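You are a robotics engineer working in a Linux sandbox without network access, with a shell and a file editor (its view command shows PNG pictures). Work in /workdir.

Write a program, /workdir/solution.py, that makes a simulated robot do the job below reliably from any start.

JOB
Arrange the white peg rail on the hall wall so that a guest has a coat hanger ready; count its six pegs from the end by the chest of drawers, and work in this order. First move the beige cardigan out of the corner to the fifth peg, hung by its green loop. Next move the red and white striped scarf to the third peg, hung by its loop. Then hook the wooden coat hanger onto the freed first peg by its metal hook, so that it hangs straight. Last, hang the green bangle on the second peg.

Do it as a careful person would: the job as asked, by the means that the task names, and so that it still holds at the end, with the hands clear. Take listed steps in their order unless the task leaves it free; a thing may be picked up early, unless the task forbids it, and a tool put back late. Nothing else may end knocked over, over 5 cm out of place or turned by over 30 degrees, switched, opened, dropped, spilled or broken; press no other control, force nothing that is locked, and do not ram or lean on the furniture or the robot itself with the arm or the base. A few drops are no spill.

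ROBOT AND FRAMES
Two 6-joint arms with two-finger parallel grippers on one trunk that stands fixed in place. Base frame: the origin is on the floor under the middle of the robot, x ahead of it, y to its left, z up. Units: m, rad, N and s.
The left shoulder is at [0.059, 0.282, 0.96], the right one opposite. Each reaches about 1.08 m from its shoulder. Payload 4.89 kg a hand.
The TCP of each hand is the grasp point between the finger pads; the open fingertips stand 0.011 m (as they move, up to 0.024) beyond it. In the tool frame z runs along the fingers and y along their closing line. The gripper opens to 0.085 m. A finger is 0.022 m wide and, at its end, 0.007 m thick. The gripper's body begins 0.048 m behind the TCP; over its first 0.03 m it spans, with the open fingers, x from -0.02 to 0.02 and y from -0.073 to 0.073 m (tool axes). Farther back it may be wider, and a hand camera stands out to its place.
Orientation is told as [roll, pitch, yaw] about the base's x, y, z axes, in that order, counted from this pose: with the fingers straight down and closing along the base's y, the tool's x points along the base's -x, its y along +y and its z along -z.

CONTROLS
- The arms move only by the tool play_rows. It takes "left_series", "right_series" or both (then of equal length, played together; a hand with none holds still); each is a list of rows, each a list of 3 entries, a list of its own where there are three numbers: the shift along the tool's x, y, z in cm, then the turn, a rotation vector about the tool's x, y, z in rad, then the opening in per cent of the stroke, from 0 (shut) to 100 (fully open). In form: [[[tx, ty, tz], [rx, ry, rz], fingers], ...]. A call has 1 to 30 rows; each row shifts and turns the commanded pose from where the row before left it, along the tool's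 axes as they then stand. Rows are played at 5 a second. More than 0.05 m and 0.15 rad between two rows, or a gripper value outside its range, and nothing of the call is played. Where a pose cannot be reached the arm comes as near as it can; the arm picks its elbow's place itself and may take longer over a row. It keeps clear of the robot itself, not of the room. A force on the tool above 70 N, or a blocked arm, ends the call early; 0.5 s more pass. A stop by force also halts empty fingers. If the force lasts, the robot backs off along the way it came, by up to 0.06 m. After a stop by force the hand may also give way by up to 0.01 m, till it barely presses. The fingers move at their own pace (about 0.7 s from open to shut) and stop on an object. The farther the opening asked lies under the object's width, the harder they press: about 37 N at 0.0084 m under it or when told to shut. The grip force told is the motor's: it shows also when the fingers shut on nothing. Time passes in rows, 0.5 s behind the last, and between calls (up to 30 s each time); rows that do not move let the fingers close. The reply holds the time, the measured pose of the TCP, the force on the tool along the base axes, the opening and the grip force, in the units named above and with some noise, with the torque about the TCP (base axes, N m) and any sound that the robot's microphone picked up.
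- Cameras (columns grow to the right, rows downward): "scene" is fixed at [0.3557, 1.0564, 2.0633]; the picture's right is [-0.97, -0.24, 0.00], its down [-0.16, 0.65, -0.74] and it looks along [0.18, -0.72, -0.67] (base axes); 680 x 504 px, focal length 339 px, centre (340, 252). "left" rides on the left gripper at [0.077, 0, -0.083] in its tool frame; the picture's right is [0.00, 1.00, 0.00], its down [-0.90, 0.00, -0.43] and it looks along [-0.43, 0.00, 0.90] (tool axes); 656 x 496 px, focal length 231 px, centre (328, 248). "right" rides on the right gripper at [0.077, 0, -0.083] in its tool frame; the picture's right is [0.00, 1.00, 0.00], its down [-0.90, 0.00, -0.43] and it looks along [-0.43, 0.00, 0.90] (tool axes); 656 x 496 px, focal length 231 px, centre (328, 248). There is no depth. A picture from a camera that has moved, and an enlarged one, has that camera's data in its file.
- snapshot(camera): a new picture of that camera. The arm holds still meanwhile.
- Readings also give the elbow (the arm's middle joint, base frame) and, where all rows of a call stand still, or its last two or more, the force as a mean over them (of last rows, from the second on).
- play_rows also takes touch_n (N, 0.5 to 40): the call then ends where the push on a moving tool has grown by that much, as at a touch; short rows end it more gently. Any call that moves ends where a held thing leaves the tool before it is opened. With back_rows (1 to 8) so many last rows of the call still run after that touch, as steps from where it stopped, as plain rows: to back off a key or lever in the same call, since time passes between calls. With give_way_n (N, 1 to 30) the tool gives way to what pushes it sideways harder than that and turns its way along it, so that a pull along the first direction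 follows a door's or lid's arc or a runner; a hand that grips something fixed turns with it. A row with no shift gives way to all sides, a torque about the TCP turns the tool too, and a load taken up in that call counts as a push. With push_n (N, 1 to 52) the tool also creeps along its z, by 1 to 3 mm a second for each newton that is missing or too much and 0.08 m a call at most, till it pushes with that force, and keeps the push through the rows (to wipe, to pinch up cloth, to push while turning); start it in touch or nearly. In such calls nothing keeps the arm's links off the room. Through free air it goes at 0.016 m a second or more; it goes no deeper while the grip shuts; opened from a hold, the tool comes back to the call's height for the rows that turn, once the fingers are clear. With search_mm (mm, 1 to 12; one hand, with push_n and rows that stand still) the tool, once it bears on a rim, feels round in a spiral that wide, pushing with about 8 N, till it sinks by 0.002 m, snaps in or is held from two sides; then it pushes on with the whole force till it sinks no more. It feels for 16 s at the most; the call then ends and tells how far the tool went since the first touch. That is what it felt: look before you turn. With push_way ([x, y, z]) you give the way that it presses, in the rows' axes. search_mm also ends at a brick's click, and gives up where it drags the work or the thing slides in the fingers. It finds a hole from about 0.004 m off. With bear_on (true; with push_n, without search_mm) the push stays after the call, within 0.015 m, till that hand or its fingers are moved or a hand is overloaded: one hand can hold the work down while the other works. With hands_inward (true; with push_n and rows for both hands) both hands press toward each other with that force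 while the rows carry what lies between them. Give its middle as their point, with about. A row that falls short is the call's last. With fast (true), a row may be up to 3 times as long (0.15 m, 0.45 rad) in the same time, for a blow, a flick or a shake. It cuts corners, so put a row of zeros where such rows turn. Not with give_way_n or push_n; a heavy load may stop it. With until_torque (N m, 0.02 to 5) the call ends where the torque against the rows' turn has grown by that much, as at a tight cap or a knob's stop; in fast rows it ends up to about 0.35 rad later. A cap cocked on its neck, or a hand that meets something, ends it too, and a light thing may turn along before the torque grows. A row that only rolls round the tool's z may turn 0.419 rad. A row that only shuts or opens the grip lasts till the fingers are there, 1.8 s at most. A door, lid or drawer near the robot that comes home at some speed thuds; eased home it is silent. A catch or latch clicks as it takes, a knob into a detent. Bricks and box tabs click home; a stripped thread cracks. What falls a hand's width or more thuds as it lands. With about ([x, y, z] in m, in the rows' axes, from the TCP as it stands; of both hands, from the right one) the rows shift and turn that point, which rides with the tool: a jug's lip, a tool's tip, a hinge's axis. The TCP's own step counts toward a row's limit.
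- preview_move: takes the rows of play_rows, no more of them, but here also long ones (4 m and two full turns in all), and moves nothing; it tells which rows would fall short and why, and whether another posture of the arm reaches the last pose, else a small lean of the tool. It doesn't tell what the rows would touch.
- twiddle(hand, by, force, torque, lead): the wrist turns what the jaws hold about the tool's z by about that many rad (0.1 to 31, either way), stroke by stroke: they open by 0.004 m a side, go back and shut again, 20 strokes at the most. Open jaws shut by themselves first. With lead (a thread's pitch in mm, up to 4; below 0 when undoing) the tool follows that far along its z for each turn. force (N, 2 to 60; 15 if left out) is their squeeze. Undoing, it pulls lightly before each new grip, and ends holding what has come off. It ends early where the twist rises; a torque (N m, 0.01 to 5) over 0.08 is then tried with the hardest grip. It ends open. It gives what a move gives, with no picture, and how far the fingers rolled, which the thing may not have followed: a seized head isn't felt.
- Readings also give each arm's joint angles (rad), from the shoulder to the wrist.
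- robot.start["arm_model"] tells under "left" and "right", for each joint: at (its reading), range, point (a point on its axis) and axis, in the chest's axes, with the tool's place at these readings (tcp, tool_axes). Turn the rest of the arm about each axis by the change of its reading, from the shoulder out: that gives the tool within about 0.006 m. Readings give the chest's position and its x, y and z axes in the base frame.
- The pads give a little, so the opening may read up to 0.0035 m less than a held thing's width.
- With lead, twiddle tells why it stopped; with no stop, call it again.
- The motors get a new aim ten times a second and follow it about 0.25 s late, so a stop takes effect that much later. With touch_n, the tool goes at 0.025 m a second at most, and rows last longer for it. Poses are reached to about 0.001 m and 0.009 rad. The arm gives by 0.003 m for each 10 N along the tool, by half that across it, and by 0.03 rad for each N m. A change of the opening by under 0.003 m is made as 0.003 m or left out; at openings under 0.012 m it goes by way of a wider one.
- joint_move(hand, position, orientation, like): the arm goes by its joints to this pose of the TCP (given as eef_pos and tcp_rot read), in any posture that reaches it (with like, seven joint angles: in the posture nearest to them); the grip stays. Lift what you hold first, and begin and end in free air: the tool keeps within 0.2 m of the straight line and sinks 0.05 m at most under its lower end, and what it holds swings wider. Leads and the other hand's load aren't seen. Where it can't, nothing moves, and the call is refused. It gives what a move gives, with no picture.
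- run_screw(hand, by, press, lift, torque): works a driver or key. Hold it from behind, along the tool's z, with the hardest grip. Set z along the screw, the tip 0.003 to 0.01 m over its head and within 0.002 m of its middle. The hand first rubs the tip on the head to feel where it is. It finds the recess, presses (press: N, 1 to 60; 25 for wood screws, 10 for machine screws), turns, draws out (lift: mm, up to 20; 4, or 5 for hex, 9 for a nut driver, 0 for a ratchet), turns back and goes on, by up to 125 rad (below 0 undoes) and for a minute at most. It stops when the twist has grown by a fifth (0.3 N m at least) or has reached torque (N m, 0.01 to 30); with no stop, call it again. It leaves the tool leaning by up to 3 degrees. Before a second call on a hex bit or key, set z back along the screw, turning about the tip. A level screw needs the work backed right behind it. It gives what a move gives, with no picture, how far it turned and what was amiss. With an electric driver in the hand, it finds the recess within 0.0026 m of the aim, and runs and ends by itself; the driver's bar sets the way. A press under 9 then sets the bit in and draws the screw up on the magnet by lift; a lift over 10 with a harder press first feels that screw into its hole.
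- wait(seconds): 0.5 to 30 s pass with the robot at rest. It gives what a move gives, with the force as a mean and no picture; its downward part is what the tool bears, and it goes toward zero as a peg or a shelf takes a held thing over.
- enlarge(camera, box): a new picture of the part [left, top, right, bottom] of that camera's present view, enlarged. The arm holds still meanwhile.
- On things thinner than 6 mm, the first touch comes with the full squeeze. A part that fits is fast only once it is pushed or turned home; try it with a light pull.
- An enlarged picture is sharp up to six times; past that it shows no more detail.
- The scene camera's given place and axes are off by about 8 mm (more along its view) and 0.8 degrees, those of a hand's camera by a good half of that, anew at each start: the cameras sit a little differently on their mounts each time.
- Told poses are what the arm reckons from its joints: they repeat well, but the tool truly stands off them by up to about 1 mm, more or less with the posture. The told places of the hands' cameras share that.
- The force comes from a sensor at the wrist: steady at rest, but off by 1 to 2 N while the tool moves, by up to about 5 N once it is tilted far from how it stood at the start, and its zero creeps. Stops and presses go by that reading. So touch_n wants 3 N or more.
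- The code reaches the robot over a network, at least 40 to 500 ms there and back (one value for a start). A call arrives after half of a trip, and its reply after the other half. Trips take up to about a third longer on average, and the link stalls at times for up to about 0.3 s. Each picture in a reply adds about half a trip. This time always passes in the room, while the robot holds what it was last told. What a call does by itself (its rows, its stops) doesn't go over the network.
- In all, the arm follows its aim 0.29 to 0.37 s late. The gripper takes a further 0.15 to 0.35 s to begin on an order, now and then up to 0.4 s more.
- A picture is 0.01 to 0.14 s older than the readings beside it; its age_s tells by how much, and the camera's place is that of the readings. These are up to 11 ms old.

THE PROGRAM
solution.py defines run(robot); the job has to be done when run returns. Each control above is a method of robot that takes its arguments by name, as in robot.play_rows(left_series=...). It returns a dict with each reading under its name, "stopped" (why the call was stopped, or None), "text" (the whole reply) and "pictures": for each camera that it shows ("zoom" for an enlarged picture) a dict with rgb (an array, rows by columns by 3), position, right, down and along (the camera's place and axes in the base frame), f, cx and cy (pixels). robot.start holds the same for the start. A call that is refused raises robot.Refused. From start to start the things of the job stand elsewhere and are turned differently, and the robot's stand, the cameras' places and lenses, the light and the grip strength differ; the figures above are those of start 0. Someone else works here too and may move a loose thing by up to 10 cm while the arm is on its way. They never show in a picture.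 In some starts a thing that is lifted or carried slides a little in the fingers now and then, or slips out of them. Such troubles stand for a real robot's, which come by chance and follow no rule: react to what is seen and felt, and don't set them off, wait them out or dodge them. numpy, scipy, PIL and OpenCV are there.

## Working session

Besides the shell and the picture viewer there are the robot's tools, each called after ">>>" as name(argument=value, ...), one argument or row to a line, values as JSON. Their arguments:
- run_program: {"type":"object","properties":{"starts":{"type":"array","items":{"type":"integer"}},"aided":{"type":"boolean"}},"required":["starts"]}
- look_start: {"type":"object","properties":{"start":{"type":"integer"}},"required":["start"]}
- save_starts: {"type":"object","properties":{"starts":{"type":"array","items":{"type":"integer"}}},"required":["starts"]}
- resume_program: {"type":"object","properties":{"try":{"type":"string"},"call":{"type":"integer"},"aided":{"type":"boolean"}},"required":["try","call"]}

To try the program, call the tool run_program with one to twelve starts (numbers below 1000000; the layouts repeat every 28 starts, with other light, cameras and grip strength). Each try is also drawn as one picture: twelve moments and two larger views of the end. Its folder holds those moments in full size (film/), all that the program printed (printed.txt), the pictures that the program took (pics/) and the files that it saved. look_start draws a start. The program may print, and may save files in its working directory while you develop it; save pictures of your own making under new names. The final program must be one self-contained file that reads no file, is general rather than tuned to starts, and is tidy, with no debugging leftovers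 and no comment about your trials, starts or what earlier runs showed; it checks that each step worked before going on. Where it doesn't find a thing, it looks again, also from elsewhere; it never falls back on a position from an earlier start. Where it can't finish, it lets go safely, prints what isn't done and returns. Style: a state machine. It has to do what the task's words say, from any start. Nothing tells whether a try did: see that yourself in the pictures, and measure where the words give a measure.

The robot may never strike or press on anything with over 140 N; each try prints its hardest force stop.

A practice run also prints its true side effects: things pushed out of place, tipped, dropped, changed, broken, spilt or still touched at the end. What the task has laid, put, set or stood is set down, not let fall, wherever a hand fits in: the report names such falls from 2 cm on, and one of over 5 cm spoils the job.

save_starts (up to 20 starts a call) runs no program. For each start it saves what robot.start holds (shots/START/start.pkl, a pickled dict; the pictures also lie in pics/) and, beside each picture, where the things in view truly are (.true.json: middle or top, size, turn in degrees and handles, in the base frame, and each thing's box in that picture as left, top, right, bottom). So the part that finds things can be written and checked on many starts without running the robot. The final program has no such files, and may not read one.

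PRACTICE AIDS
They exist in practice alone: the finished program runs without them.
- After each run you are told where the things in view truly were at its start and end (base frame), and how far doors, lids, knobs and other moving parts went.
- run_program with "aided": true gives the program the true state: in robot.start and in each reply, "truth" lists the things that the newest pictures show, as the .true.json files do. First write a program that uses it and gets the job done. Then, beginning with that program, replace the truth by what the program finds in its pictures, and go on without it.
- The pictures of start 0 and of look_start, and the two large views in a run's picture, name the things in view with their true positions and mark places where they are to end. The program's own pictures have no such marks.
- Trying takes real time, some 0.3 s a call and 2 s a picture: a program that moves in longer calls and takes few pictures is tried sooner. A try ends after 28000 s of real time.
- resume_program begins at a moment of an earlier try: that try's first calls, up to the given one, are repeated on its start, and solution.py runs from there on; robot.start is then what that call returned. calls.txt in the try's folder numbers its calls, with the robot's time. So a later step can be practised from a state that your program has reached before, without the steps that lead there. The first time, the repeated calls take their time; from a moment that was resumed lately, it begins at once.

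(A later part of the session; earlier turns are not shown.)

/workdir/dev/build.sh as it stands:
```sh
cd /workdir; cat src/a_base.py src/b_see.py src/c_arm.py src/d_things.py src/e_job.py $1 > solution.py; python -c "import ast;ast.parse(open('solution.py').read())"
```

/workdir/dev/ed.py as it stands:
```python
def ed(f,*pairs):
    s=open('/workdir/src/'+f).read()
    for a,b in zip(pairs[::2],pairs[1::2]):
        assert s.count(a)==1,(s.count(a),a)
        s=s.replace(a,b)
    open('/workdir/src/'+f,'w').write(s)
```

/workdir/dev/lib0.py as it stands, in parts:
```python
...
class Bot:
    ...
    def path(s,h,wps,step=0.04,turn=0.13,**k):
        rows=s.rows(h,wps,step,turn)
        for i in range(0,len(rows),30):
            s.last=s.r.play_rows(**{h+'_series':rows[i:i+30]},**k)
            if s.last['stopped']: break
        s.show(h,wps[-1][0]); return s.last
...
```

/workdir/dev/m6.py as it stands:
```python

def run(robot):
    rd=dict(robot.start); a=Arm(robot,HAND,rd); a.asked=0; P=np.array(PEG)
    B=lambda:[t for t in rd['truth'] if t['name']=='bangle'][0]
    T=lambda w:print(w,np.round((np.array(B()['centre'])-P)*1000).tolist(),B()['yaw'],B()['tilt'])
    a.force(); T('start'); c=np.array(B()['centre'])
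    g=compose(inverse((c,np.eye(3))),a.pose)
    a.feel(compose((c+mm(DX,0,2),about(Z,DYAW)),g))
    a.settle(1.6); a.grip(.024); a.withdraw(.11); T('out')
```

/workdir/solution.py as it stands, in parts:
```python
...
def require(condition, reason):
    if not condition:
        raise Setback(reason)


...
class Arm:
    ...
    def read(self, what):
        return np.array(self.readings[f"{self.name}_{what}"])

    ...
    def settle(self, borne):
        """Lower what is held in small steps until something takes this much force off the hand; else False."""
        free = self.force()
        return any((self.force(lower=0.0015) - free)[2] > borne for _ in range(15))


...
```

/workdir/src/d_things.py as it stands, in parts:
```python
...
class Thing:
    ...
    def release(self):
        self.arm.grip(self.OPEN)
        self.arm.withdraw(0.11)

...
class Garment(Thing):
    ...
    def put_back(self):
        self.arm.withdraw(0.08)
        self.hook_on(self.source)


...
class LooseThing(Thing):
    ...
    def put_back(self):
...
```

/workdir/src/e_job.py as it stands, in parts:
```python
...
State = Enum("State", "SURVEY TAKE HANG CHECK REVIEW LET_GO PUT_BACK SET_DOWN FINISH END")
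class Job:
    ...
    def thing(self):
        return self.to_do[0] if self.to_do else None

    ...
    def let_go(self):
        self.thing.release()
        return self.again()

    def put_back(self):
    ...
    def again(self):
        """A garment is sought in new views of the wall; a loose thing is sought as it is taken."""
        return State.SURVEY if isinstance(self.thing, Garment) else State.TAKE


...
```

```bash
cd /workdir && python dev/sm.py 045 | cut -c1-330; cat src/a_base.py src/b_see.py src/c_arm.py dev/m6.py > solution.py; echo "HAND,PEG,DX,DYAW='right',[.896,-.0825,1.563],-24,-14" >> solution.py
```

```text
045_start200 R-1,-0,-0 .72 (-28,-1,-28) G64.0 S10/6N .69 (-14,1,-35) .98 (-15,-2,-30) G58.1 S9/7N .98 (-15,0,-30) f.93 p.60 G37.4 m.42 slide[0,-1,1 -1,-2,0] S8/4N .74 (27,0,-29 t-0.1 -90.3]) f.94 p.92 G7.0 m.61 slide[-2,0,-2 3,1,-0] S1/3N .88 (12,2,-33 y-9) .70 .98 .73 (27,-2,-29 t0.2 ])
045_start201 R-2,-1,-0 .84 (-28,-1,-28) G63.8 S3/6N .74 (-22,5,-28) .97 (-14,-2,-27) G58.5 S6/4N .94 (-17,2,-27) f.93 p.48 G36.9 m.53 slide[10,2,-2 8,-3,-0] S8/4N .87 (28,-2,-28 t0.1 -89.9]) f.92 p.94 G8.4 m.69 slide[-5,-1,-4 2,6,-3] S2/2N .89 (23,-4,-34 y4) .71 .94 .87 (28,-1,-28 t0.0 ])
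045_start202 R-1,1,0 .69 (-26,-0,-28) G64.0 S9/7N .73 (-11,8,-36) .98 (-15,0,-28) G58.8 S8/3N .97 (-13,3,-28) f.88 p.60 G37.2 m.45 slide[3,2,8 -1,6,-0] S9/4N .72 (18,-3,-28 t2.5 -91.8]) f.98 p.92 G8.4 m.59 slide[-0,0,-8 5,9,-0] S1/4N .89 (17,-1,-34 y0) .72 .97 .74 (18,-4,-27 t2.5 ])
045_start203 R-0,-0,-0 .90 (-26,-2,-28) G64.1 S10/6N .77 (-15,3,-34) .97 (-16,-0,-27) G58.3 S3/4N .98 (-13,1,-26) f.83 p.55 G37.6 m.53 slide[0,1,-1 3,-4,-1] S6/4N .74 (25,-0,-28 t1.1 -90.2]) f.58 f.98 p.93 G7.2 STOP@105:move<travel<hang .23 .19 .22 f.75 p.93 G9.2 m.68 slide[-2,-2,2 -1,0,-0] S2/3N .87 (18,-1,-32 y-1) .76 .96 .72 
045_start204 R-2,1,1 .81 (-28,-0,-27) G64.0 STOP@22:feel<hook_on<hang S10/10N .73 (-17,2,-31) .97 (-15,1,-27) G59.3 S9/5N .97 (-14,4,-27) f.89 p.56 G37.1 m.44 slide[-3,-1,6 -1,-0,-0] S8/4N .74 (23,-4,-28 t2.9 -89.5]) f.75 p.92 G9.7 m.65 slide[-3,0,-1 1,-0,2] S0/4N .87 (14,2,-33 y-3) .72 .97 .74 (24,-4,-28 t2.9 -89.5])
045_start205 R0,0,0 .80 (-25,-1,-27) G64.0 S3/6N .78 (-10,8,-36) .98 (-15,0,-28) G58.5 S1/6N .96 (-14,0,-28) f.89 p.60 G37.5 m.50 slide[1,-2,-3 -6,-3,-1] S9/5N .90 (29,-1,-29 t0.7 ]) f.96 p.94 G9.2 m.69 slide[-4,0,1 0,0,-6] S1/3N .88 (21,-2,-34 y1) .76 .97 .88 (29,-2,-29 t0.8 -89.8])
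045_start206 R-1,0,0 .86 (-27,-1,-27) G64.1 S10/7N .76 (-16,2,-33) .97 (-15,-0,-26) G58.3 S5/6N .94 (-14,4,-26) f.82 p.52 G37.2 m.46 slide[1,-1,2 -2,-1,-0] S7/5N .77 (26,-3,-27 t1.1 -89.1]) f.97 p.90 G5.3 m.57 slide[0,-1,1 0,1,-2] S2/3N .88 (8,1,-32 y1) .76 .95 .75 (25,-3,-27 t1.2 -88.9])
045_start207 R-1,0,-0 .78 (-27,0,-27) G64.1 S9/7N .71 (-14,2,-34) .97 (-13,-0,-28) G58.3 STOP@50:feel<hook_on<hang S0/3N .95 (-16,0,-28) f.91 p.50 G37.3 m.45 slide[0,-1,1 -1,-1,0] S8/4N .73 (28,-1,-29 t0.4 -89.6]) f.96 p.12 f.35 f.99 p.92 G4.9 STOP@112:move<travel<hang .23 .20 .19 f.61 p.91 G6.8 m.58 slide[-4,1,-2 -1,-2,1] S1/2N
045_start208 R-1,-1,1 .74 (-28,-0,-27) G64.0 S12/5N .73 (-15,1,-34) .97 (-16,0,-27) G58.0 S6/4N .97 (-14,1,-27) f.94 p.56 G37.6 m.51 slide[-0,-1,2 -2,-1,-0] S9/5N .85 (22,-3,-28 t2.2 -89.8]) f.98 p.96 G7.5 m.75 slide[-0,-1,0 -5,3,0] S2/3N .88 (14,0,-33 y1) .74 .97 .84 (25,-4,-28 t2.3 -89.8])
045_start209 R-1,0,-1 .78 (-27,-0,-29) G64.0 S9/6N .75 (-11,3,-38) .98 (-16,-0,-27) G58.8 S4/3N .97 (-14,2,-28) f.82 p.47 G37.1 m.47 slide[-1,-1,1 -2,-1,0] S6/5N .84 (29,-2,-28 t0.7 -89.1]) f.95 p.93 G9.5 m.63 slide[-1,-2,-1 2,2,-2] S2/2N .89 (10,1,-33 y-6) .72 .98 .85 (27,-2,-28 t0.7 -89.2])
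045_start210 R-1,-0,-1 .70 (-27,-0,-28) G64.0 S11/6N .68 (-15,1,-32) .98 (-16,-1,-29) G58.1 S9/4N .98 (-14,0,-30) f.88 p.65 G37.2 m.53 slide[2,-1,0 1,-5,-0] S6/4N .83 (25,-2,-29 t-0.0 -89.8]) f.98 p.94 G9.7 m.66 slide[-0,-2,-2 1,2,-1] S3/2N .86 (6,-3,-33 y7) .66 .98 .82 (24,-2,-29 t0.0 -89.7])
045_start211 R-1,2,-0 .77 (-26,0,-28) G64.0 S10/5N .72 (-15,4,-32) .98 (-13,1,-28) G59.2 S8/4N .96 (-15,6,-29) f.83 p.60 G37.6 m.47 slide[-1,-1,2 -1,-1,0] S9/5N .81 (24,-0,-28 t0.5 -89.7]) f.99 p.92 G5.6 m.61 slide[-2,-2,-2 1,2,-0] S1/4N .89 (14,2,-32 y-10) .73 .96 .81 (26,0,-28 t0.5 -89.7])
```

>>> resume_program(
  try="043_start98",
  call=188,
  aided=true,
)

```text
start 98: the program ran to its end; ended at 470 s after 6 calls; force stops 0; side effects: bangle tipped; picture: runs/046_start98/film.png
truly, at the start (base frame, m): cardigan middle [0.851, -0.61, 1.118], turned 86.0 degrees; fifth peg rail hook top [0.896, -0.457, 1.563], turned -90.0 degrees; scarf middle [0.883, 0.032, 1.116], turned -90.0 degrees; third peg rail hook top [0.896, -0.207, 1.563], turned -90.0 degrees; wooden hanger middle [0.583, 0.406, 0.807], turned 94.0 degrees; left peg rail hook top [0.896, 0.043, 1.563], turned -90.0 degrees; bangle middle [0.785, 0.499, 0.806], turned 46.0 degrees; second peg rail hook top [0.896, -0.082, 1.563], turned -90.0 degrees
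truly, at the end (base frame, m): cardigan middle [0.855, -0.482, 1.115], turned 89.0 degrees; fifth peg rail hook top [0.896, -0.457, 1.563], turned -90.0 degrees; scarf middle [0.889, -0.215, 1.114], turned -96.0 degrees; third peg rail hook top [0.896, -0.207, 1.563], turned -90.0 degrees; wooden hanger middle [0.922, 0.041, 1.446], turned -89.0 degrees; left peg rail hook top [0.896, 0.043, 1.563], turned -90.0 degrees; bangle middle [0.884, -0.082, 1.531], turned 84.0 degrees; second peg rail hook top [0.896, -0.082, 1.563], turned -90.0 degrees
start [12.0, -1.0, -30.0] 103.0 81
out [-12.0, 1.0, -32.0] 84.0 96
```

```bash
cd /workdir && bash dev/build.sh && python - <<'E'
import ast,re,collections
s=open('solution.py').read(); t=ast.parse(s)
names=[n.name for n in ast.walk(t) if isinstance(n,(ast.FunctionDef,ast.ClassDef))]+[x.id for n in ast.walk(t) if isinstance(n,ast.Assign) for tg in n.targets for x in ast.walk(tg) if isinstance(x,ast.Name)]+[a.asname or a.name for n in ast.walk(t) if isinstance(n,(ast.Import,ast.ImportFrom)) for a in n.names]
print('used once:',sorted({n for n in names if len(re.findall(r'\b'+n+r'\b',s))<2}))
print('long:',[i+1 for i,l in enumerate(s.split('\n')) if len(l)>120], len(s.split('\n')), re.findall(r'(?i)truth|open\(|pickle|trial|debug',s))
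E
sed -n '/^class Hanger/,/^# ---.*state machine/p' solution.py
```

```text
used once: ['check', 'finish', 'let_go', 'review', 'set_down']
long: [] 878 []
class Hanger(LooseThing):
    """It goes on tilted, to pass the scarf, and is levelled close to the board, behind the scarf."""

    NAME, GOAL = "coat hanger", 1
    OUTLINE, STEP, LIKENESS = hanger_outline(), 8, 0.3
    SHADE, CHEST_SHADE = staticmethod(brownness), staticmethod(paleness)
    LYING = [about(Z, yaw) for yaw in range(0, 360, 4)]
    HUNG = [about(Z, yaw) @ on_wall(tilt) for yaw in range(-12, 31, 6) for tilt in range(-15, 16, 3)]
    OPEN, WIDTH, BORNE, SEATED = 0.058, mm(31, 43), 2.1, -26
    WAY = [(mm(*eye), on_wall(tilt)) for *eye, tilt in (
        (-110, 0, -4, 26), (-12, 0, -6, 26), (31, 0, -22, 26), (31, 0, -22, 17), (31, 0, -22, 8), (31, -1, -22, 0))]

    def grasps(self, _):
        """Across one shoulder, the camera toward the hook or away from it."""
        return [(mm(-72, -101.7, 16.5), tool_axes(-Z, about(Z, angle) @ X)) for angle in (28, 208)]

    def way_up(self):
        """The wrist rolls first, where the hanger has room to swing round."""
        low, high, level, *rest = super().way_up()
        room = self.hall.peg(1, -265, 380, -520)
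        swing = [self.arm.rolled(room, -Z, self.arm.posture(pose).roll) for pose in (low, level)]
        return [low, high, *swing, level, *rest]

    def is_done(self):
        """Its bar has to be level and to lie along the wall."""
        return super().is_done() and all(abs(self.hung[1][[0, 2], 0]) < np.sin(np.radians([12, 5])))


class Bangle(LooseThing):
    """It goes on askew, which favours the arm's reach, and is turned square well behind the knob."""

    NAME, GOAL = "bangle", 2
    OUTLINE, STEP = rod(circle(34.5, 20), 4), 4.5
    SHADE = CHEST_SHADE = staticmethod(greenness)
    LYING, HUNG = [about(Z, -90)], [about(Z, yaw) @ on_wall(0) for yaw in range(-48, 49, 8)]
    OPEN, WIDTH, BORNE, SEATED = 0.024, mm(2.5, 14), 1.6, 3
    OVER_KNOB = (-100, 0, -10, 26), (-38, 0, -11, 26), (-16, 0, -20, 26)
    ALONG_PEG = (-20, 0, -16, 6), (-10, 0, -19, 6)
    HOME = 13, 0, -28, 6

    @property
    def WAY(self):
        lead_in = self.ALONG_PEG if self.hung else self.OVER_KNOB
        return [(mm(*eye), about(Z, -yaw * self.arm.side) @ about(Y, -5) @ on_wall(0))
                for *eye, yaw in (*lead_in, self.HOME)]

    def take(self):
        """If it already hangs, too close to the knob, the nearer arm takes it squarely to move it along the peg."""
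        self.arm = self.hall.left
        if self.hung:
            self.hung = self.hung[0], on_wall(0)
            self.arm = min(self.hall.arms, key=lambda arm: np.linalg.norm(self.hung[0] - arm.base))
        super().take()

    def grasps(self, pose):
        """By its near or lower side; where it lies close to the wall, the hand leans away from that."""
        if self.hung:
            return [(mm(0, -34.5, 12), DOWN)]
        lean = np.interp(pose[0][0] - self.hall.rail[0], (-0.04, 0.02), (0, 9))
        return [(mm(0, -34.5, 19), about(X, lean) @ DOWN)]

    def put_back(self):
        if not self.hung:
            return super().put_back()
        require(self.arm.settle(self.BORNE), "the peg does not bear it")
        return self.release()


# ------------------------------------------------------------------------------- state machine
```

```bash
cd /workdir && python - <<'E'
import sys; sys.path.insert(0,'dev')
from ed import ed
ed('e_job.py','''        self.thing.release()
        return self.again()
''','''        self.thing.release()
        return State.CHECK if self.thing.hung else self.again()
''')
ed('d_things.py','''        if not self.hung:
            return super().put_back()
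        require(self.arm.settle(self.BORNE), "the peg does not bear it")
        return self.release()
''','''        if self.hung:
            require(self.arm.settle(self.BORNE), "the peg does not bear it")
            self.release()
        else:
            super().put_back()
''')
E
python dev/dry.py | grep -c Not; bash dev/build.sh; cp solution.py dev/final_a.py; md5sum solution.py
```

```text
0
6434865d97728a6c6b94befa61f641ba  solution.py
```

>>> run_program(
  starts=[212,213,214,215,216,217,218,219,220,221,222,223],
)

```text
start 212: the program ran to its end; ended at 390 s after 163 calls; force stops 0; side effects: bangle tipped; picture: runs/047_start212/film.png
truly, at the start (base frame, m): cardigan middle [0.751, -0.51, 1.118], turned 86.0 degrees; fifth peg rail hook top [0.796, -0.357, 1.563], turned -90.0 degrees; scarf middle [0.783, 0.132, 1.116], turned -90.0 degrees; third peg rail hook top [0.796, -0.107, 1.563], turned -90.0 degrees; wooden hanger middle [0.545, 0.641, 0.807], turned 80.0 degrees; left peg rail hook top [0.796, 0.143, 1.563], turned -90.0 degrees; bangle middle [0.773, 0.594, 0.806], turned -87.0 degrees; second peg rail hook top [0.796, 0.018, 1.563], turned -90.0 degrees
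truly, at the end (base frame, m): cardigan middle [0.752, -0.384, 1.114], turned 86.0 degrees; fifth peg rail hook top [0.796, -0.357, 1.563], turned -90.0 degrees; scarf middle [0.784, -0.104, 1.117], turned -89.0 degrees; third peg rail hook top [0.796, -0.107, 1.563], turned -90.0 degrees; wooden hanger middle [0.817, 0.142, 1.447], turned 90.0 degrees; left peg rail hook top [0.796, 0.143, 1.563], turned -90.0 degrees; bangle middle [0.815, 0.018, 1.528], turned -94.0 degrees; second peg rail hook top [0.796, 0.018, 1.563], turned -90.0 degrees
HANG coat hanger: the left arm did not get through: stopped in row 29 (left hand): the held thing left the tool; the commanded pose is now the measured one

start 213: the program ran to its end; ended at 331 s after 138 calls; force stops 0; side effects: none; picture: runs/047_start213/film.png
truly, at the start (base frame, m): cardigan middle [0.751, -0.51, 1.118], turned 86.0 degrees; fifth peg rail hook top [0.796, -0.357, 1.563], turned -90.0 degrees; scarf middle [0.783, 0.132, 1.116], turned -90.0 degrees; third peg rail hook top [0.796, -0.107, 1.563], turned -90.0 degrees; wooden hanger middle [0.471, 0.598, 0.807], turned -94.0 degrees; left peg rail hook top [0.796, 0.143, 1.563], turned -90.0 degrees; bangle middle [0.719, 0.466, 0.806], turned 71.0 degrees; second peg rail hook top [0.796, 0.018, 1.563], turned -90.0 degrees
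truly, at the end (base frame, m): cardigan middle [0.752, -0.383, 1.114], turned 86.0 degrees; fifth peg rail hook top [0.796, -0.357, 1.563], turned -90.0 degrees; scarf middle [0.783, -0.109, 1.116], turned -89.0 degrees; third peg rail hook top [0.796, -0.107, 1.563], turned -90.0 degrees; wooden hanger middle [0.821, 0.141, 1.446], turned -90.0 degrees; left peg rail hook top [0.796, 0.143, 1.563], turned -90.0 degrees; bangle middle [0.813, 0.016, 1.528], turned 85.0 degrees; second peg rail hook top [0.796, 0.018, 1.563], turned -90.0 degrees
truly, parts that move: erase key slides from 0 (shut) to 4 (open) mm: -0 at the start, -0 to -0 on the way, -0 at the end; play key slides from 0 (shut) to 4 (open) mm: -0 at the start, -0 to -0 on the way, -0 at the end; speaker key slides from 0 (shut) to 4 (open) mm: -0 at the start, -0 to -0 on the way, -0 at the end; phone pound key slides from 0 (shut) to 4 (open) mm: -0 at the start, -0 to -0 on the way, -0 at the end; phone nine key slides from 0 (shut) to 4 (open) mm: -0 at the start, -0 to -0 on the way, -0 at the end; phone six key slides from 0 (shut) to 4 (open) mm: -0 at the start, -0 to -0 on the way, -0 at the end

start 214: the program ran to its end; ended at 341 s after 156 calls; force stops 0; side effects: none; picture: runs/047_start214/film.png
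truly, at the start (base frame, m): cardigan middle [0.801, -0.46, 1.118], turned 86.0 degrees; fifth peg rail hook top [0.846, -0.307, 1.563], turned -90.0 degrees; scarf middle [0.833, 0.182, 1.116], turned -90.0 degrees; third peg rail hook top [0.846, -0.057, 1.563], turned -90.0 degrees; wooden hanger middle [0.533, 0.548, 0.807], turned 90.0 degrees; left peg rail hook top [0.846, 0.193, 1.563], turned -90.0 degrees; bangle middle [0.835, 0.483, 0.806], turned -31.0 degrees; second peg rail hook top [0.846, 0.068, 1.563], turned -90.0 degrees
truly, at the end (base frame, m): cardigan middle [0.803, -0.331, 1.113], turned 87.0 degrees; fifth peg rail hook top [0.846, -0.307, 1.563], turned -90.0 degrees; scarf middle [0.83, -0.064, 1.115], turned -90.0 degrees; third peg rail hook top [0.846, -0.057, 1.563], turned -90.0 degrees; wooden hanger middle [0.873, 0.192, 1.446], turned -90.0 degrees; left peg rail hook top [0.846, 0.193, 1.563], turned -90.0 degrees; bangle middle [0.864, 0.068, 1.528], turned -82.0 degrees; second peg rail hook top [0.846, 0.068, 1.563], turned -90.0 degrees
TAKE bangle: the fingers did not get a good grip

start 215: the program ran to its end; ended at 341 s after 147 calls; force stops 0; side effects: none; picture: runs/047_start215/film.png
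truly, at the start (base frame, m): cardigan middle [0.751, -0.46, 1.118], turned 86.0 degrees; fifth peg rail hook top [0.796, -0.307, 1.563], turned -90.0 degrees; scarf middle [0.783, 0.182, 1.116], turned -90.0 degrees; third peg rail hook top [0.796, -0.057, 1.563], turned -90.0 degrees; wooden hanger middle [0.47, 0.532, 0.807], turned 92.0 degrees; left peg rail hook top [0.796, 0.193, 1.563], turned -90.0 degrees; bangle middle [0.734, 0.591, 0.806], turned 177.0 degrees; second peg rail hook top [0.796, 0.068, 1.563], turned -90.0 degrees
truly, at the end (base frame, m): cardigan middle [0.752, -0.331, 1.112], turned 86.0 degrees; fifth peg rail hook top [0.796, -0.307, 1.563], turned -90.0 degrees; scarf middle [0.779, -0.065, 1.116], turned -89.0 degrees; third peg rail hook top [0.796, -0.057, 1.563], turned -90.0 degrees; wooden hanger middle [0.82, 0.191, 1.446], turned -90.0 degrees; left peg rail hook top [0.796, 0.193, 1.563], turned -90.0 degrees; bangle middle [0.809, 0.069, 1.529], turned 122.0 degrees; second peg rail hook top [0.796, 0.068, 1.563], turned -90.0 degrees
truly, parts that move: hall chest top right drawer slides from 0 (shut) to 320 (open) mm: 0 at the start, 0 to 0 on the way, 0 at the end; hall chest middle right drawer slides from 0 (shut) to 320 (open) mm: 0 at the start, 0 to 0 on the way, 0 at the end
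TAKE bangle: it is no longer where it lay

start 216: the program ran to its end; ended at 320 s after 138 calls; force stops 0; side effects: none; picture: runs/047_start216/film.png
truly, at the start (base frame, m): cardigan middle [0.801, -0.51, 1.118], turned 86.0 degrees; fifth peg rail hook top [0.846, -0.357, 1.563], turned -90.0 degrees; scarf middle [0.833, 0.132, 1.116], turned -90.0 degrees; third peg rail hook top [0.846, -0.107, 1.563], turned -90.0 degrees; wooden hanger middle [0.598, 0.668, 0.807], turned 172.0 degrees; left peg rail hook top [0.846, 0.143, 1.563], turned -90.0 degrees; bangle middle [0.734, 0.339, 0.806], turned -171.0 degrees; second peg rail hook top [0.846, 0.018, 1.563], turned -90.0 degrees
truly, at the end (base frame, m): cardigan middle [0.803, -0.381, 1.114], turned 86.0 degrees; fifth peg rail hook top [0.846, -0.357, 1.563], turned -90.0 degrees; scarf middle [0.835, -0.106, 1.117], turned -90.0 degrees; third peg rail hook top [0.846, -0.107, 1.563], turned -90.0 degrees; wooden hanger middle [0.856, 0.142, 1.448], turned -90.0 degrees; left peg rail hook top [0.846, 0.143, 1.563], turned -90.0 degrees; bangle middle [0.861, 0.018, 1.528], turned 168.0 degrees; second peg rail hook top [0.846, 0.018, 1.563], turned -90.0 degrees
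truly, parts that move: speaker key slides from 0 (shut) to 4 (open) mm: -0 at the start, -0 to -0 on the way, -0 at the end; play key slides from 0 (shut) to 4 (open) mm: -0 at the start, -0 to -0 on the way, -0 at the end; erase key slides from 0 (shut) to 4 (open) mm: -0 at the start, -0 to -0 on the way, -0 at the end; phone three key slides from 0 (shut) to 4 (open) mm: -0 at the start, -0 to -0 on the way, -0 at the end; phone six key slides from 0 (shut) to 4 (open) mm: -0 at the start, -0 to -0 on the way, -0 at the end; phone nine key slides from 0 (shut) to 4 (open) mm: -0 at the start, -0 to -0 on the way, -0 at the end; phone pound key slides from 0 (shut) to 4 (open) mm: -0 at the start, -0 to -0 on the way, -0 at the end

start 217: the program ran to its end; ended at 436 s after 188 calls; force stops 0; side effects: none; picture: runs/047_start217/film.png
truly, at the start (base frame, m): cardigan middle [0.751, -0.51, 1.118], turned 86.0 degrees; fifth peg rail hook top [0.796, -0.357, 1.563], turned -90.0 degrees; scarf middle [0.783, 0.132, 1.116], turned -90.0 degrees; third peg rail hook top [0.796, -0.107, 1.563], turned -90.0 degrees; wooden hanger middle [0.455, 0.568, 0.807], turned -94.0 degrees; left peg rail hook top [0.796, 0.143, 1.563], turned -90.0 degrees; bangle middle [0.797, 0.534, 0.806], turned 100.0 degrees; second peg rail hook top [0.796, 0.018, 1.563], turned -90.0 degrees
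truly, at the end (base frame, m): cardigan middle [0.753, -0.385, 1.114], turned 87.0 degrees; fifth peg rail hook top [0.796, -0.357, 1.563], turned -90.0 degrees; scarf middle [0.786, -0.105, 1.117], turned -90.0 degrees; third peg rail hook top [0.796, -0.107, 1.563], turned -90.0 degrees; wooden hanger middle [0.821, 0.141, 1.446], turned -90.0 degrees; left peg rail hook top [0.796, 0.143, 1.563], turned -90.0 degrees; bangle middle [0.814, 0.018, 1.528], turned 140.0 degrees; second peg rail hook top [0.796, 0.018, 1.563], turned -90.0 degrees
truly, parts that move: erase key slides from 0 (shut) to 4 (open) mm: -0 at the start, -0 to -0 on the way, -0 at the end; play key slides from 0 (shut) to 4 (open) mm: -0 at the start, -0 to -0 on the way, -0 at the end; speaker key slides from 0 (shut) to 4 (open) mm: -0 at the start, -0 to -0 on the way, -0 at the end
TAKE bangle: it is no longer where it lay
HANG bangle: the left arm did not get through: stopped in row 6 (left hand): the held thing left the tool; the commanded pose is now the measured one
HANG bangle: the left arm did not get through: stopped in row 14 (left hand): the held thing left the tool; the commanded pose is now the measured one

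start 218: the program ran to its end; ended at 307 s after 135 calls; force stops 0; side effects: none; picture: runs/047_start218/film.png
truly, at the start (base frame, m): cardigan middle [0.751, -0.51, 1.118], turned 86.0 degrees; fifth peg rail hook top [0.796, -0.357, 1.563], turned -90.0 degrees; scarf middle [0.783, 0.132, 1.116], turned -90.0 degrees; third peg rail hook top [0.796, -0.107, 1.563], turned -90.0 degrees; wooden hanger middle [0.489, 0.52, 0.807], turned 90.0 degrees; left peg rail hook top [0.796, 0.143, 1.563], turned -90.0 degrees; bangle middle [0.773, 0.306, 0.806], turned -104.0 degrees; second peg rail hook top [0.796, 0.018, 1.563], turned -90.0 degrees
truly, at the end (base frame, m): cardigan middle [0.754, -0.385, 1.115], turned 89.0 degrees; fifth peg rail hook top [0.796, -0.357, 1.563], turned -90.0 degrees; scarf middle [0.785, -0.109, 1.117], turned -89.0 degrees; third peg rail hook top [0.796, -0.107, 1.563], turned -90.0 degrees; wooden hanger middle [0.821, 0.142, 1.446], turned -89.0 degrees; left peg rail hook top [0.796, 0.143, 1.563], turned -90.0 degrees; bangle middle [0.808, 0.018, 1.53], turned -101.0 degrees; second peg rail hook top [0.796, 0.018, 1.563], turned -90.0 degrees
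truly, parts that move: hall chest top right drawer slides from 0 (shut) to 320 (open) mm: 0 at the start, 0 to 0 on the way, 0 at the end; hall chest middle right drawer slides from 0 (shut) to 320 (open) mm: 0 at the start, 0 to 0 on the way, 0 at the end

start 219: the program ran to its end; ended at 308 s after 147 calls; force stops 0; side effects: none; picture: runs/047_start219/film.png
truly, at the start (base frame, m): cardigan middle [0.751, -0.51, 1.118], turned 86.0 degrees; fifth peg rail hook top [0.796, -0.357, 1.563], turned -90.0 degrees; scarf middle [0.783, 0.132, 1.116], turned -90.0 degrees; third peg rail hook top [0.796, -0.107, 1.563], turned -90.0 degrees; wooden hanger middle [0.514, 0.53, 0.807], turned 91.0 degrees; left peg rail hook top [0.796, 0.143, 1.563], turned -90.0 degrees; bangle middle [0.792, 0.556, 0.806], turned 90.0 degrees; second peg rail hook top [0.796, 0.018, 1.563], turned -90.0 degrees
truly, at the end (base frame, m): cardigan middle [0.752, -0.382, 1.115], turned 85.0 degrees; fifth peg rail hook top [0.796, -0.357, 1.563], turned -90.0 degrees; scarf middle [0.784, -0.108, 1.117], turned -90.0 degrees; third peg rail hook top [0.796, -0.107, 1.563], turned -90.0 degrees; wooden hanger middle [0.822, 0.142, 1.446], turned -91.0 degrees; left peg rail hook top [0.796, 0.143, 1.563], turned -90.0 degrees; bangle middle [0.808, 0.018, 1.528], turned 84.0 degrees; second peg rail hook top [0.796, 0.018, 1.563], turned -90.0 degrees
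TAKE bangle: it is no longer where it lay

start 220: the program ran to its end; ended at 312 s after 138 calls; force stops 0; side effects: none; picture: runs/047_start220/film.png
truly, at the start (base frame, m): cardigan middle [0.751, -0.51, 1.118], turned 86.0 degrees; fifth peg rail hook top [0.796, -0.357, 1.563], turned -90.0 degrees; scarf middle [0.783, 0.132, 1.116], turned -90.0 degrees; third peg rail hook top [0.796, -0.107, 1.563], turned -90.0 degrees; wooden hanger middle [0.562, 0.635, 0.807], turned 169.0 degrees; left peg rail hook top [0.796, 0.143, 1.563], turned -90.0 degrees; bangle middle [0.558, 0.37, 0.806], turned -118.0 degrees; second peg rail hook top [0.796, 0.018, 1.563], turned -90.0 degrees
truly, at the end (base frame, m): cardigan middle [0.753, -0.383, 1.115], turned 87.0 degrees; fifth peg rail hook top [0.796, -0.357, 1.563], turned -90.0 degrees; scarf middle [0.78, -0.116, 1.116], turned -89.0 degrees; third peg rail hook top [0.796, -0.107, 1.563], turned -90.0 degrees; wooden hanger middle [0.82, 0.142, 1.446], turned -91.0 degrees; left peg rail hook top [0.796, 0.143, 1.563], turned -90.0 degrees; bangle middle [0.812, 0.02, 1.528], turned -98.0 degrees; second peg rail hook top [0.796, 0.018, 1.563], turned -90.0 degrees
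truly, parts that move: hall chest top right drawer slides from 0 (shut) to 320 (open) mm: 0 at the start, 0 to 0 on the way, 0 at the end; hall chest middle right drawer slides from 0 (shut) to 320 (open) mm: 0 at the start, 0 to 0 on the way, 0 at the end; speaker key slides from 0 (shut) to 4 (open) mm: -0 at the start, -0 to -0 on the way, -0 at the end; play key slides from 0 (shut) to 4 (open) mm: -0 at the start, -0 to -0 on the way, -0 at the end; erase key slides from 0 (shut) to 4 (open) mm: -0 at the start, -0 to -0 on the way, -0 at the end

start 221: the program ran to its end; ended at 389 s after 157 calls; force stops 0; side effects: none; picture: runs/047_start221/film.png
truly, at the start (base frame, m): cardigan middle [0.701, -0.46, 1.118], turned 86.0 degrees; fifth peg rail hook top [0.746, -0.307, 1.563], turned -90.0 degrees; scarf middle [0.733, 0.182, 1.116], turned -90.0 degrees; third peg rail hook top [0.746, -0.057, 1.563], turned -90.0 degrees; wooden hanger middle [0.413, 0.612, 0.807], turned 91.0 degrees; left peg rail hook top [0.746, 0.193, 1.563], turned -90.0 degrees; bangle middle [0.697, 0.428, 0.806], turned 86.0 degrees; second peg rail hook top [0.746, 0.068, 1.563], turned -90.0 degrees
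truly, at the end (base frame, m): cardigan middle [0.703, -0.333, 1.115], turned 86.0 degrees; fifth peg rail hook top [0.746, -0.307, 1.563], turned -90.0 degrees; scarf middle [0.728, -0.068, 1.116], turned -88.0 degrees; third peg rail hook top [0.746, -0.057, 1.563], turned -90.0 degrees; wooden hanger middle [0.775, 0.192, 1.446], turned -91.0 degrees; left peg rail hook top [0.746, 0.193, 1.563], turned -90.0 degrees; bangle middle [0.764, 0.068, 1.528], turned 85.0 degrees; second peg rail hook top [0.746, 0.068, 1.563], turned -90.0 degrees
truly, parts that move: hall chest top right drawer slides from 0 (shut) to 320 (open) mm: 0 at the start, 0 to 0 on the way, 0 at the end; hall chest middle right drawer slides from 0 (shut) to 320 (open) mm: 0 at the start, 0 to 0 on the way, 0 at the end
HANG bangle: the left arm did not get through: stopped in row 5 (left hand): the held thing left the tool; the commanded pose is now the measured one

start 222: the program ran to its end; ended at 361 s after 148 calls; force stops 0; side effects: none; picture: runs/047_start222/film.png
truly, at the start (base frame, m): cardigan middle [0.701, -0.56, 1.118], turned 86.0 degrees; fifth peg rail hook top [0.746, -0.408, 1.563], turned -90.0 degrees; scarf middle [0.733, 0.082, 1.116], turned -90.0 degrees; third peg rail hook top [0.746, -0.158, 1.563], turned -90.0 degrees; wooden hanger middle [0.439, 0.47, 0.807], turned 90.0 degrees; left peg rail hook top [0.746, 0.092, 1.563], turned -90.0 degrees; bangle middle [0.617, 0.457, 0.806], turned -178.0 degrees; second peg rail hook top [0.746, -0.033, 1.563], turned -90.0 degrees
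truly, at the end (base frame, m): cardigan middle [0.703, -0.432, 1.115], turned 86.0 degrees; fifth peg rail hook top [0.746, -0.408, 1.563], turned -90.0 degrees; scarf middle [0.735, -0.165, 1.115], turned -90.0 degrees; third peg rail hook top [0.746, -0.158, 1.563], turned -90.0 degrees; wooden hanger middle [0.77, 0.091, 1.446], turned -91.0 degrees; left peg rail hook top [0.746, 0.092, 1.563], turned -90.0 degrees; bangle middle [0.758, -0.031, 1.529], turned 123.0 degrees; second peg rail hook top [0.746, -0.033, 1.563], turned -90.0 degrees
TAKE bangle: the fingers came down on something

start 223: the program ran to its end; ended at 386 s after 158 calls; force stops 0; side effects: bangle tipped; picture: runs/047_start223/film.png
truly, at the start (base frame, m): cardigan middle [0.751, -0.56, 1.118], turned 86.0 degrees; fifth peg rail hook top [0.796, -0.408, 1.563], turned -90.0 degrees; scarf middle [0.783, 0.082, 1.116], turned -90.0 degrees; third peg rail hook top [0.796, -0.158, 1.563], turned -90.0 degrees; wooden hanger middle [0.523, 0.698, 0.807], turned 113.0 degrees; left peg rail hook top [0.796, 0.092, 1.563], turned -90.0 degrees; bangle middle [0.628, 0.318, 0.806], turned 65.0 degrees; second peg rail hook top [0.796, -0.033, 1.563], turned -90.0 degrees
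truly, at the end (base frame, m): cardigan middle [0.753, -0.433, 1.115], turned 86.0 degrees; fifth peg rail hook top [0.796, -0.408, 1.563], turned -90.0 degrees; scarf middle [0.782, -0.165, 1.116], turned -89.0 degrees; third peg rail hook top [0.796, -0.158, 1.563], turned -90.0 degrees; wooden hanger middle [0.815, 0.092, 1.447], turned -90.0 degrees; left peg rail hook top [0.796, 0.092, 1.563], turned -90.0 degrees; bangle middle [0.81, -0.032, 1.528], turned -97.0 degrees; second peg rail hook top [0.796, -0.033, 1.563], turned -90.0 degrees
truly, parts that move: erase key slides from 0 (shut) to 4 (open) mm: -0 at the start, -0 to -0 on the way, -0 at the end; play key slides from 0 (shut) to 4 (open) mm: -0 at the start, -0 to -0 on the way, -0 at the end; speaker key slides from 0 (shut) to 4 (open) mm: -0 at the start, -0 to -0 on the way, -0 at the end; phone nine key slides from 0 (shut) to 4 (open) mm: -0 at the start, -0 to -0 on the way, -0 at the end; phone pound key slides from 0 (shut) to 4 (open) mm: -0 at the start, -0 to -0 on the way, -0 at the end; phone six key slides from 0 (shut) to 4 (open) mm: -0 at the start, -0 to -0 on the way, -0 at the end; phone three key slides from 0 (shut) to 4 (open) mm: -0 at the start, -0 to -0 on the way, -0 at the end; phone eight key slides from 0 (shut) to 4 (open) mm: -0 at the start, -0 to -0 on the way, -0 at the end
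HANG bangle: the left arm did not get through: stopped in row 9 (left hand): the held thing left the tool; the commanded pose is now the measured one
```

```bash
cd /workdir && ls runs/047_start212/pics | grep png | tr '\n' ' '; sed -n 60,104p runs/047_start212/calls.txt | cut -c1-110 | grep -i -e snap -e stop; cat dev/mont.py
```

```text
000_left.png 000_right.png 000_scene.png 002_left.png 005_left.png 008_right.png 010_right.png 014_right.png 016_right.png 046_right.png 048_right.png 052_left.png 054_left.png 078_left.png 080_left.png 083_left.png 087_left.png 103_left.png 105_left.png 107_left.png 110_left.png 112_left.png 116_left.png 125_left.png 126_right.png 148_left.png 150_left.png 152_left.png 156_left.png 164_left.png 165_right.png 180_left.png 183_left.png 186_right.png 188_right.png 191_left.png 193_left.png 196_left.png 198_left.png 60 128.5 s snapshot
62 130.6 s snapshot
64 135.8 s snapshot
67 149.4 s snapshot
79 185.6 s snapshot
81 187.7 s snapshot
83 194.1 s snapshot
85 200.0 s snapshot
87 209.2 s snapshot
90 219.9 s snapshot
97 243.0 s snapshot
98 243.3 s snapshot
import sys
from PIL import Image
out=sys.argv[1]; cols=int(sys.argv[2]); w=int(sys.argv[3]); fs=sys.argv[4:]
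h=int(w*496/656); rows=(len(fs)+cols-1)//cols
W=Image.new('RGB',(cols*w,rows*h))
for i,f in enumerate(fs): W.paste(Image.open(f).convert('RGB').resize((w,h),Image.LANCZOS),((i%cols)*w,(i//cols)*h))
W.save(out)
```

```bash
cd /workdir && P=runs/047_start212/pics; python dev/mont.py /tmp/a.png 3 520 $P/083_left.png $P/112_left.png $P/152_left.png
```

```text
(no output)
```

View /tmp/a.png

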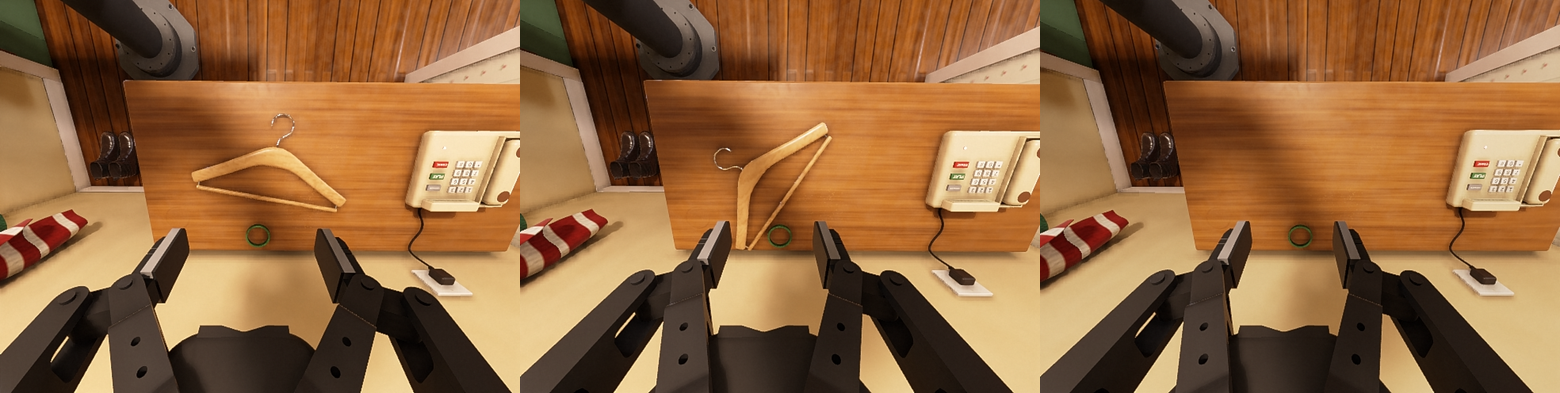

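```bash
cd /workdir && cat > dev/ends.py <<'E'
import sys,glob
from PIL import Image,ImageDraw
ds=sorted(glob.glob(f'runs/{sys.argv[1]}_*')); W=Image.new('RGB',(3*560,((len(ds)+2)//3)*330))
for i,d in enumerate(ds):
    l=Image.open(sorted(glob.glob(d+'/pics/*_left.png'))[-1]).rotate(180); r=Image.open(sorted(glob.glob(d+'/pics/*_right.png'))[-1]).rotate(180)
    x,y=(i%3)*560,(i//3)*330
    W.paste(l.crop((170,166,656,496)).resize((420,285),Image.LANCZOS),(x,y+20)); W.paste(r.crop((310,220,400,400)).resize((138,285),Image.LANCZOS),(x+420,y+20))
    ImageDraw.Draw(W).text((x+4,y+4),d[5:],fill='white')
W.save('/tmp/ends.png')
E
python dev/ends.py 047
```

```text
(no output)
```

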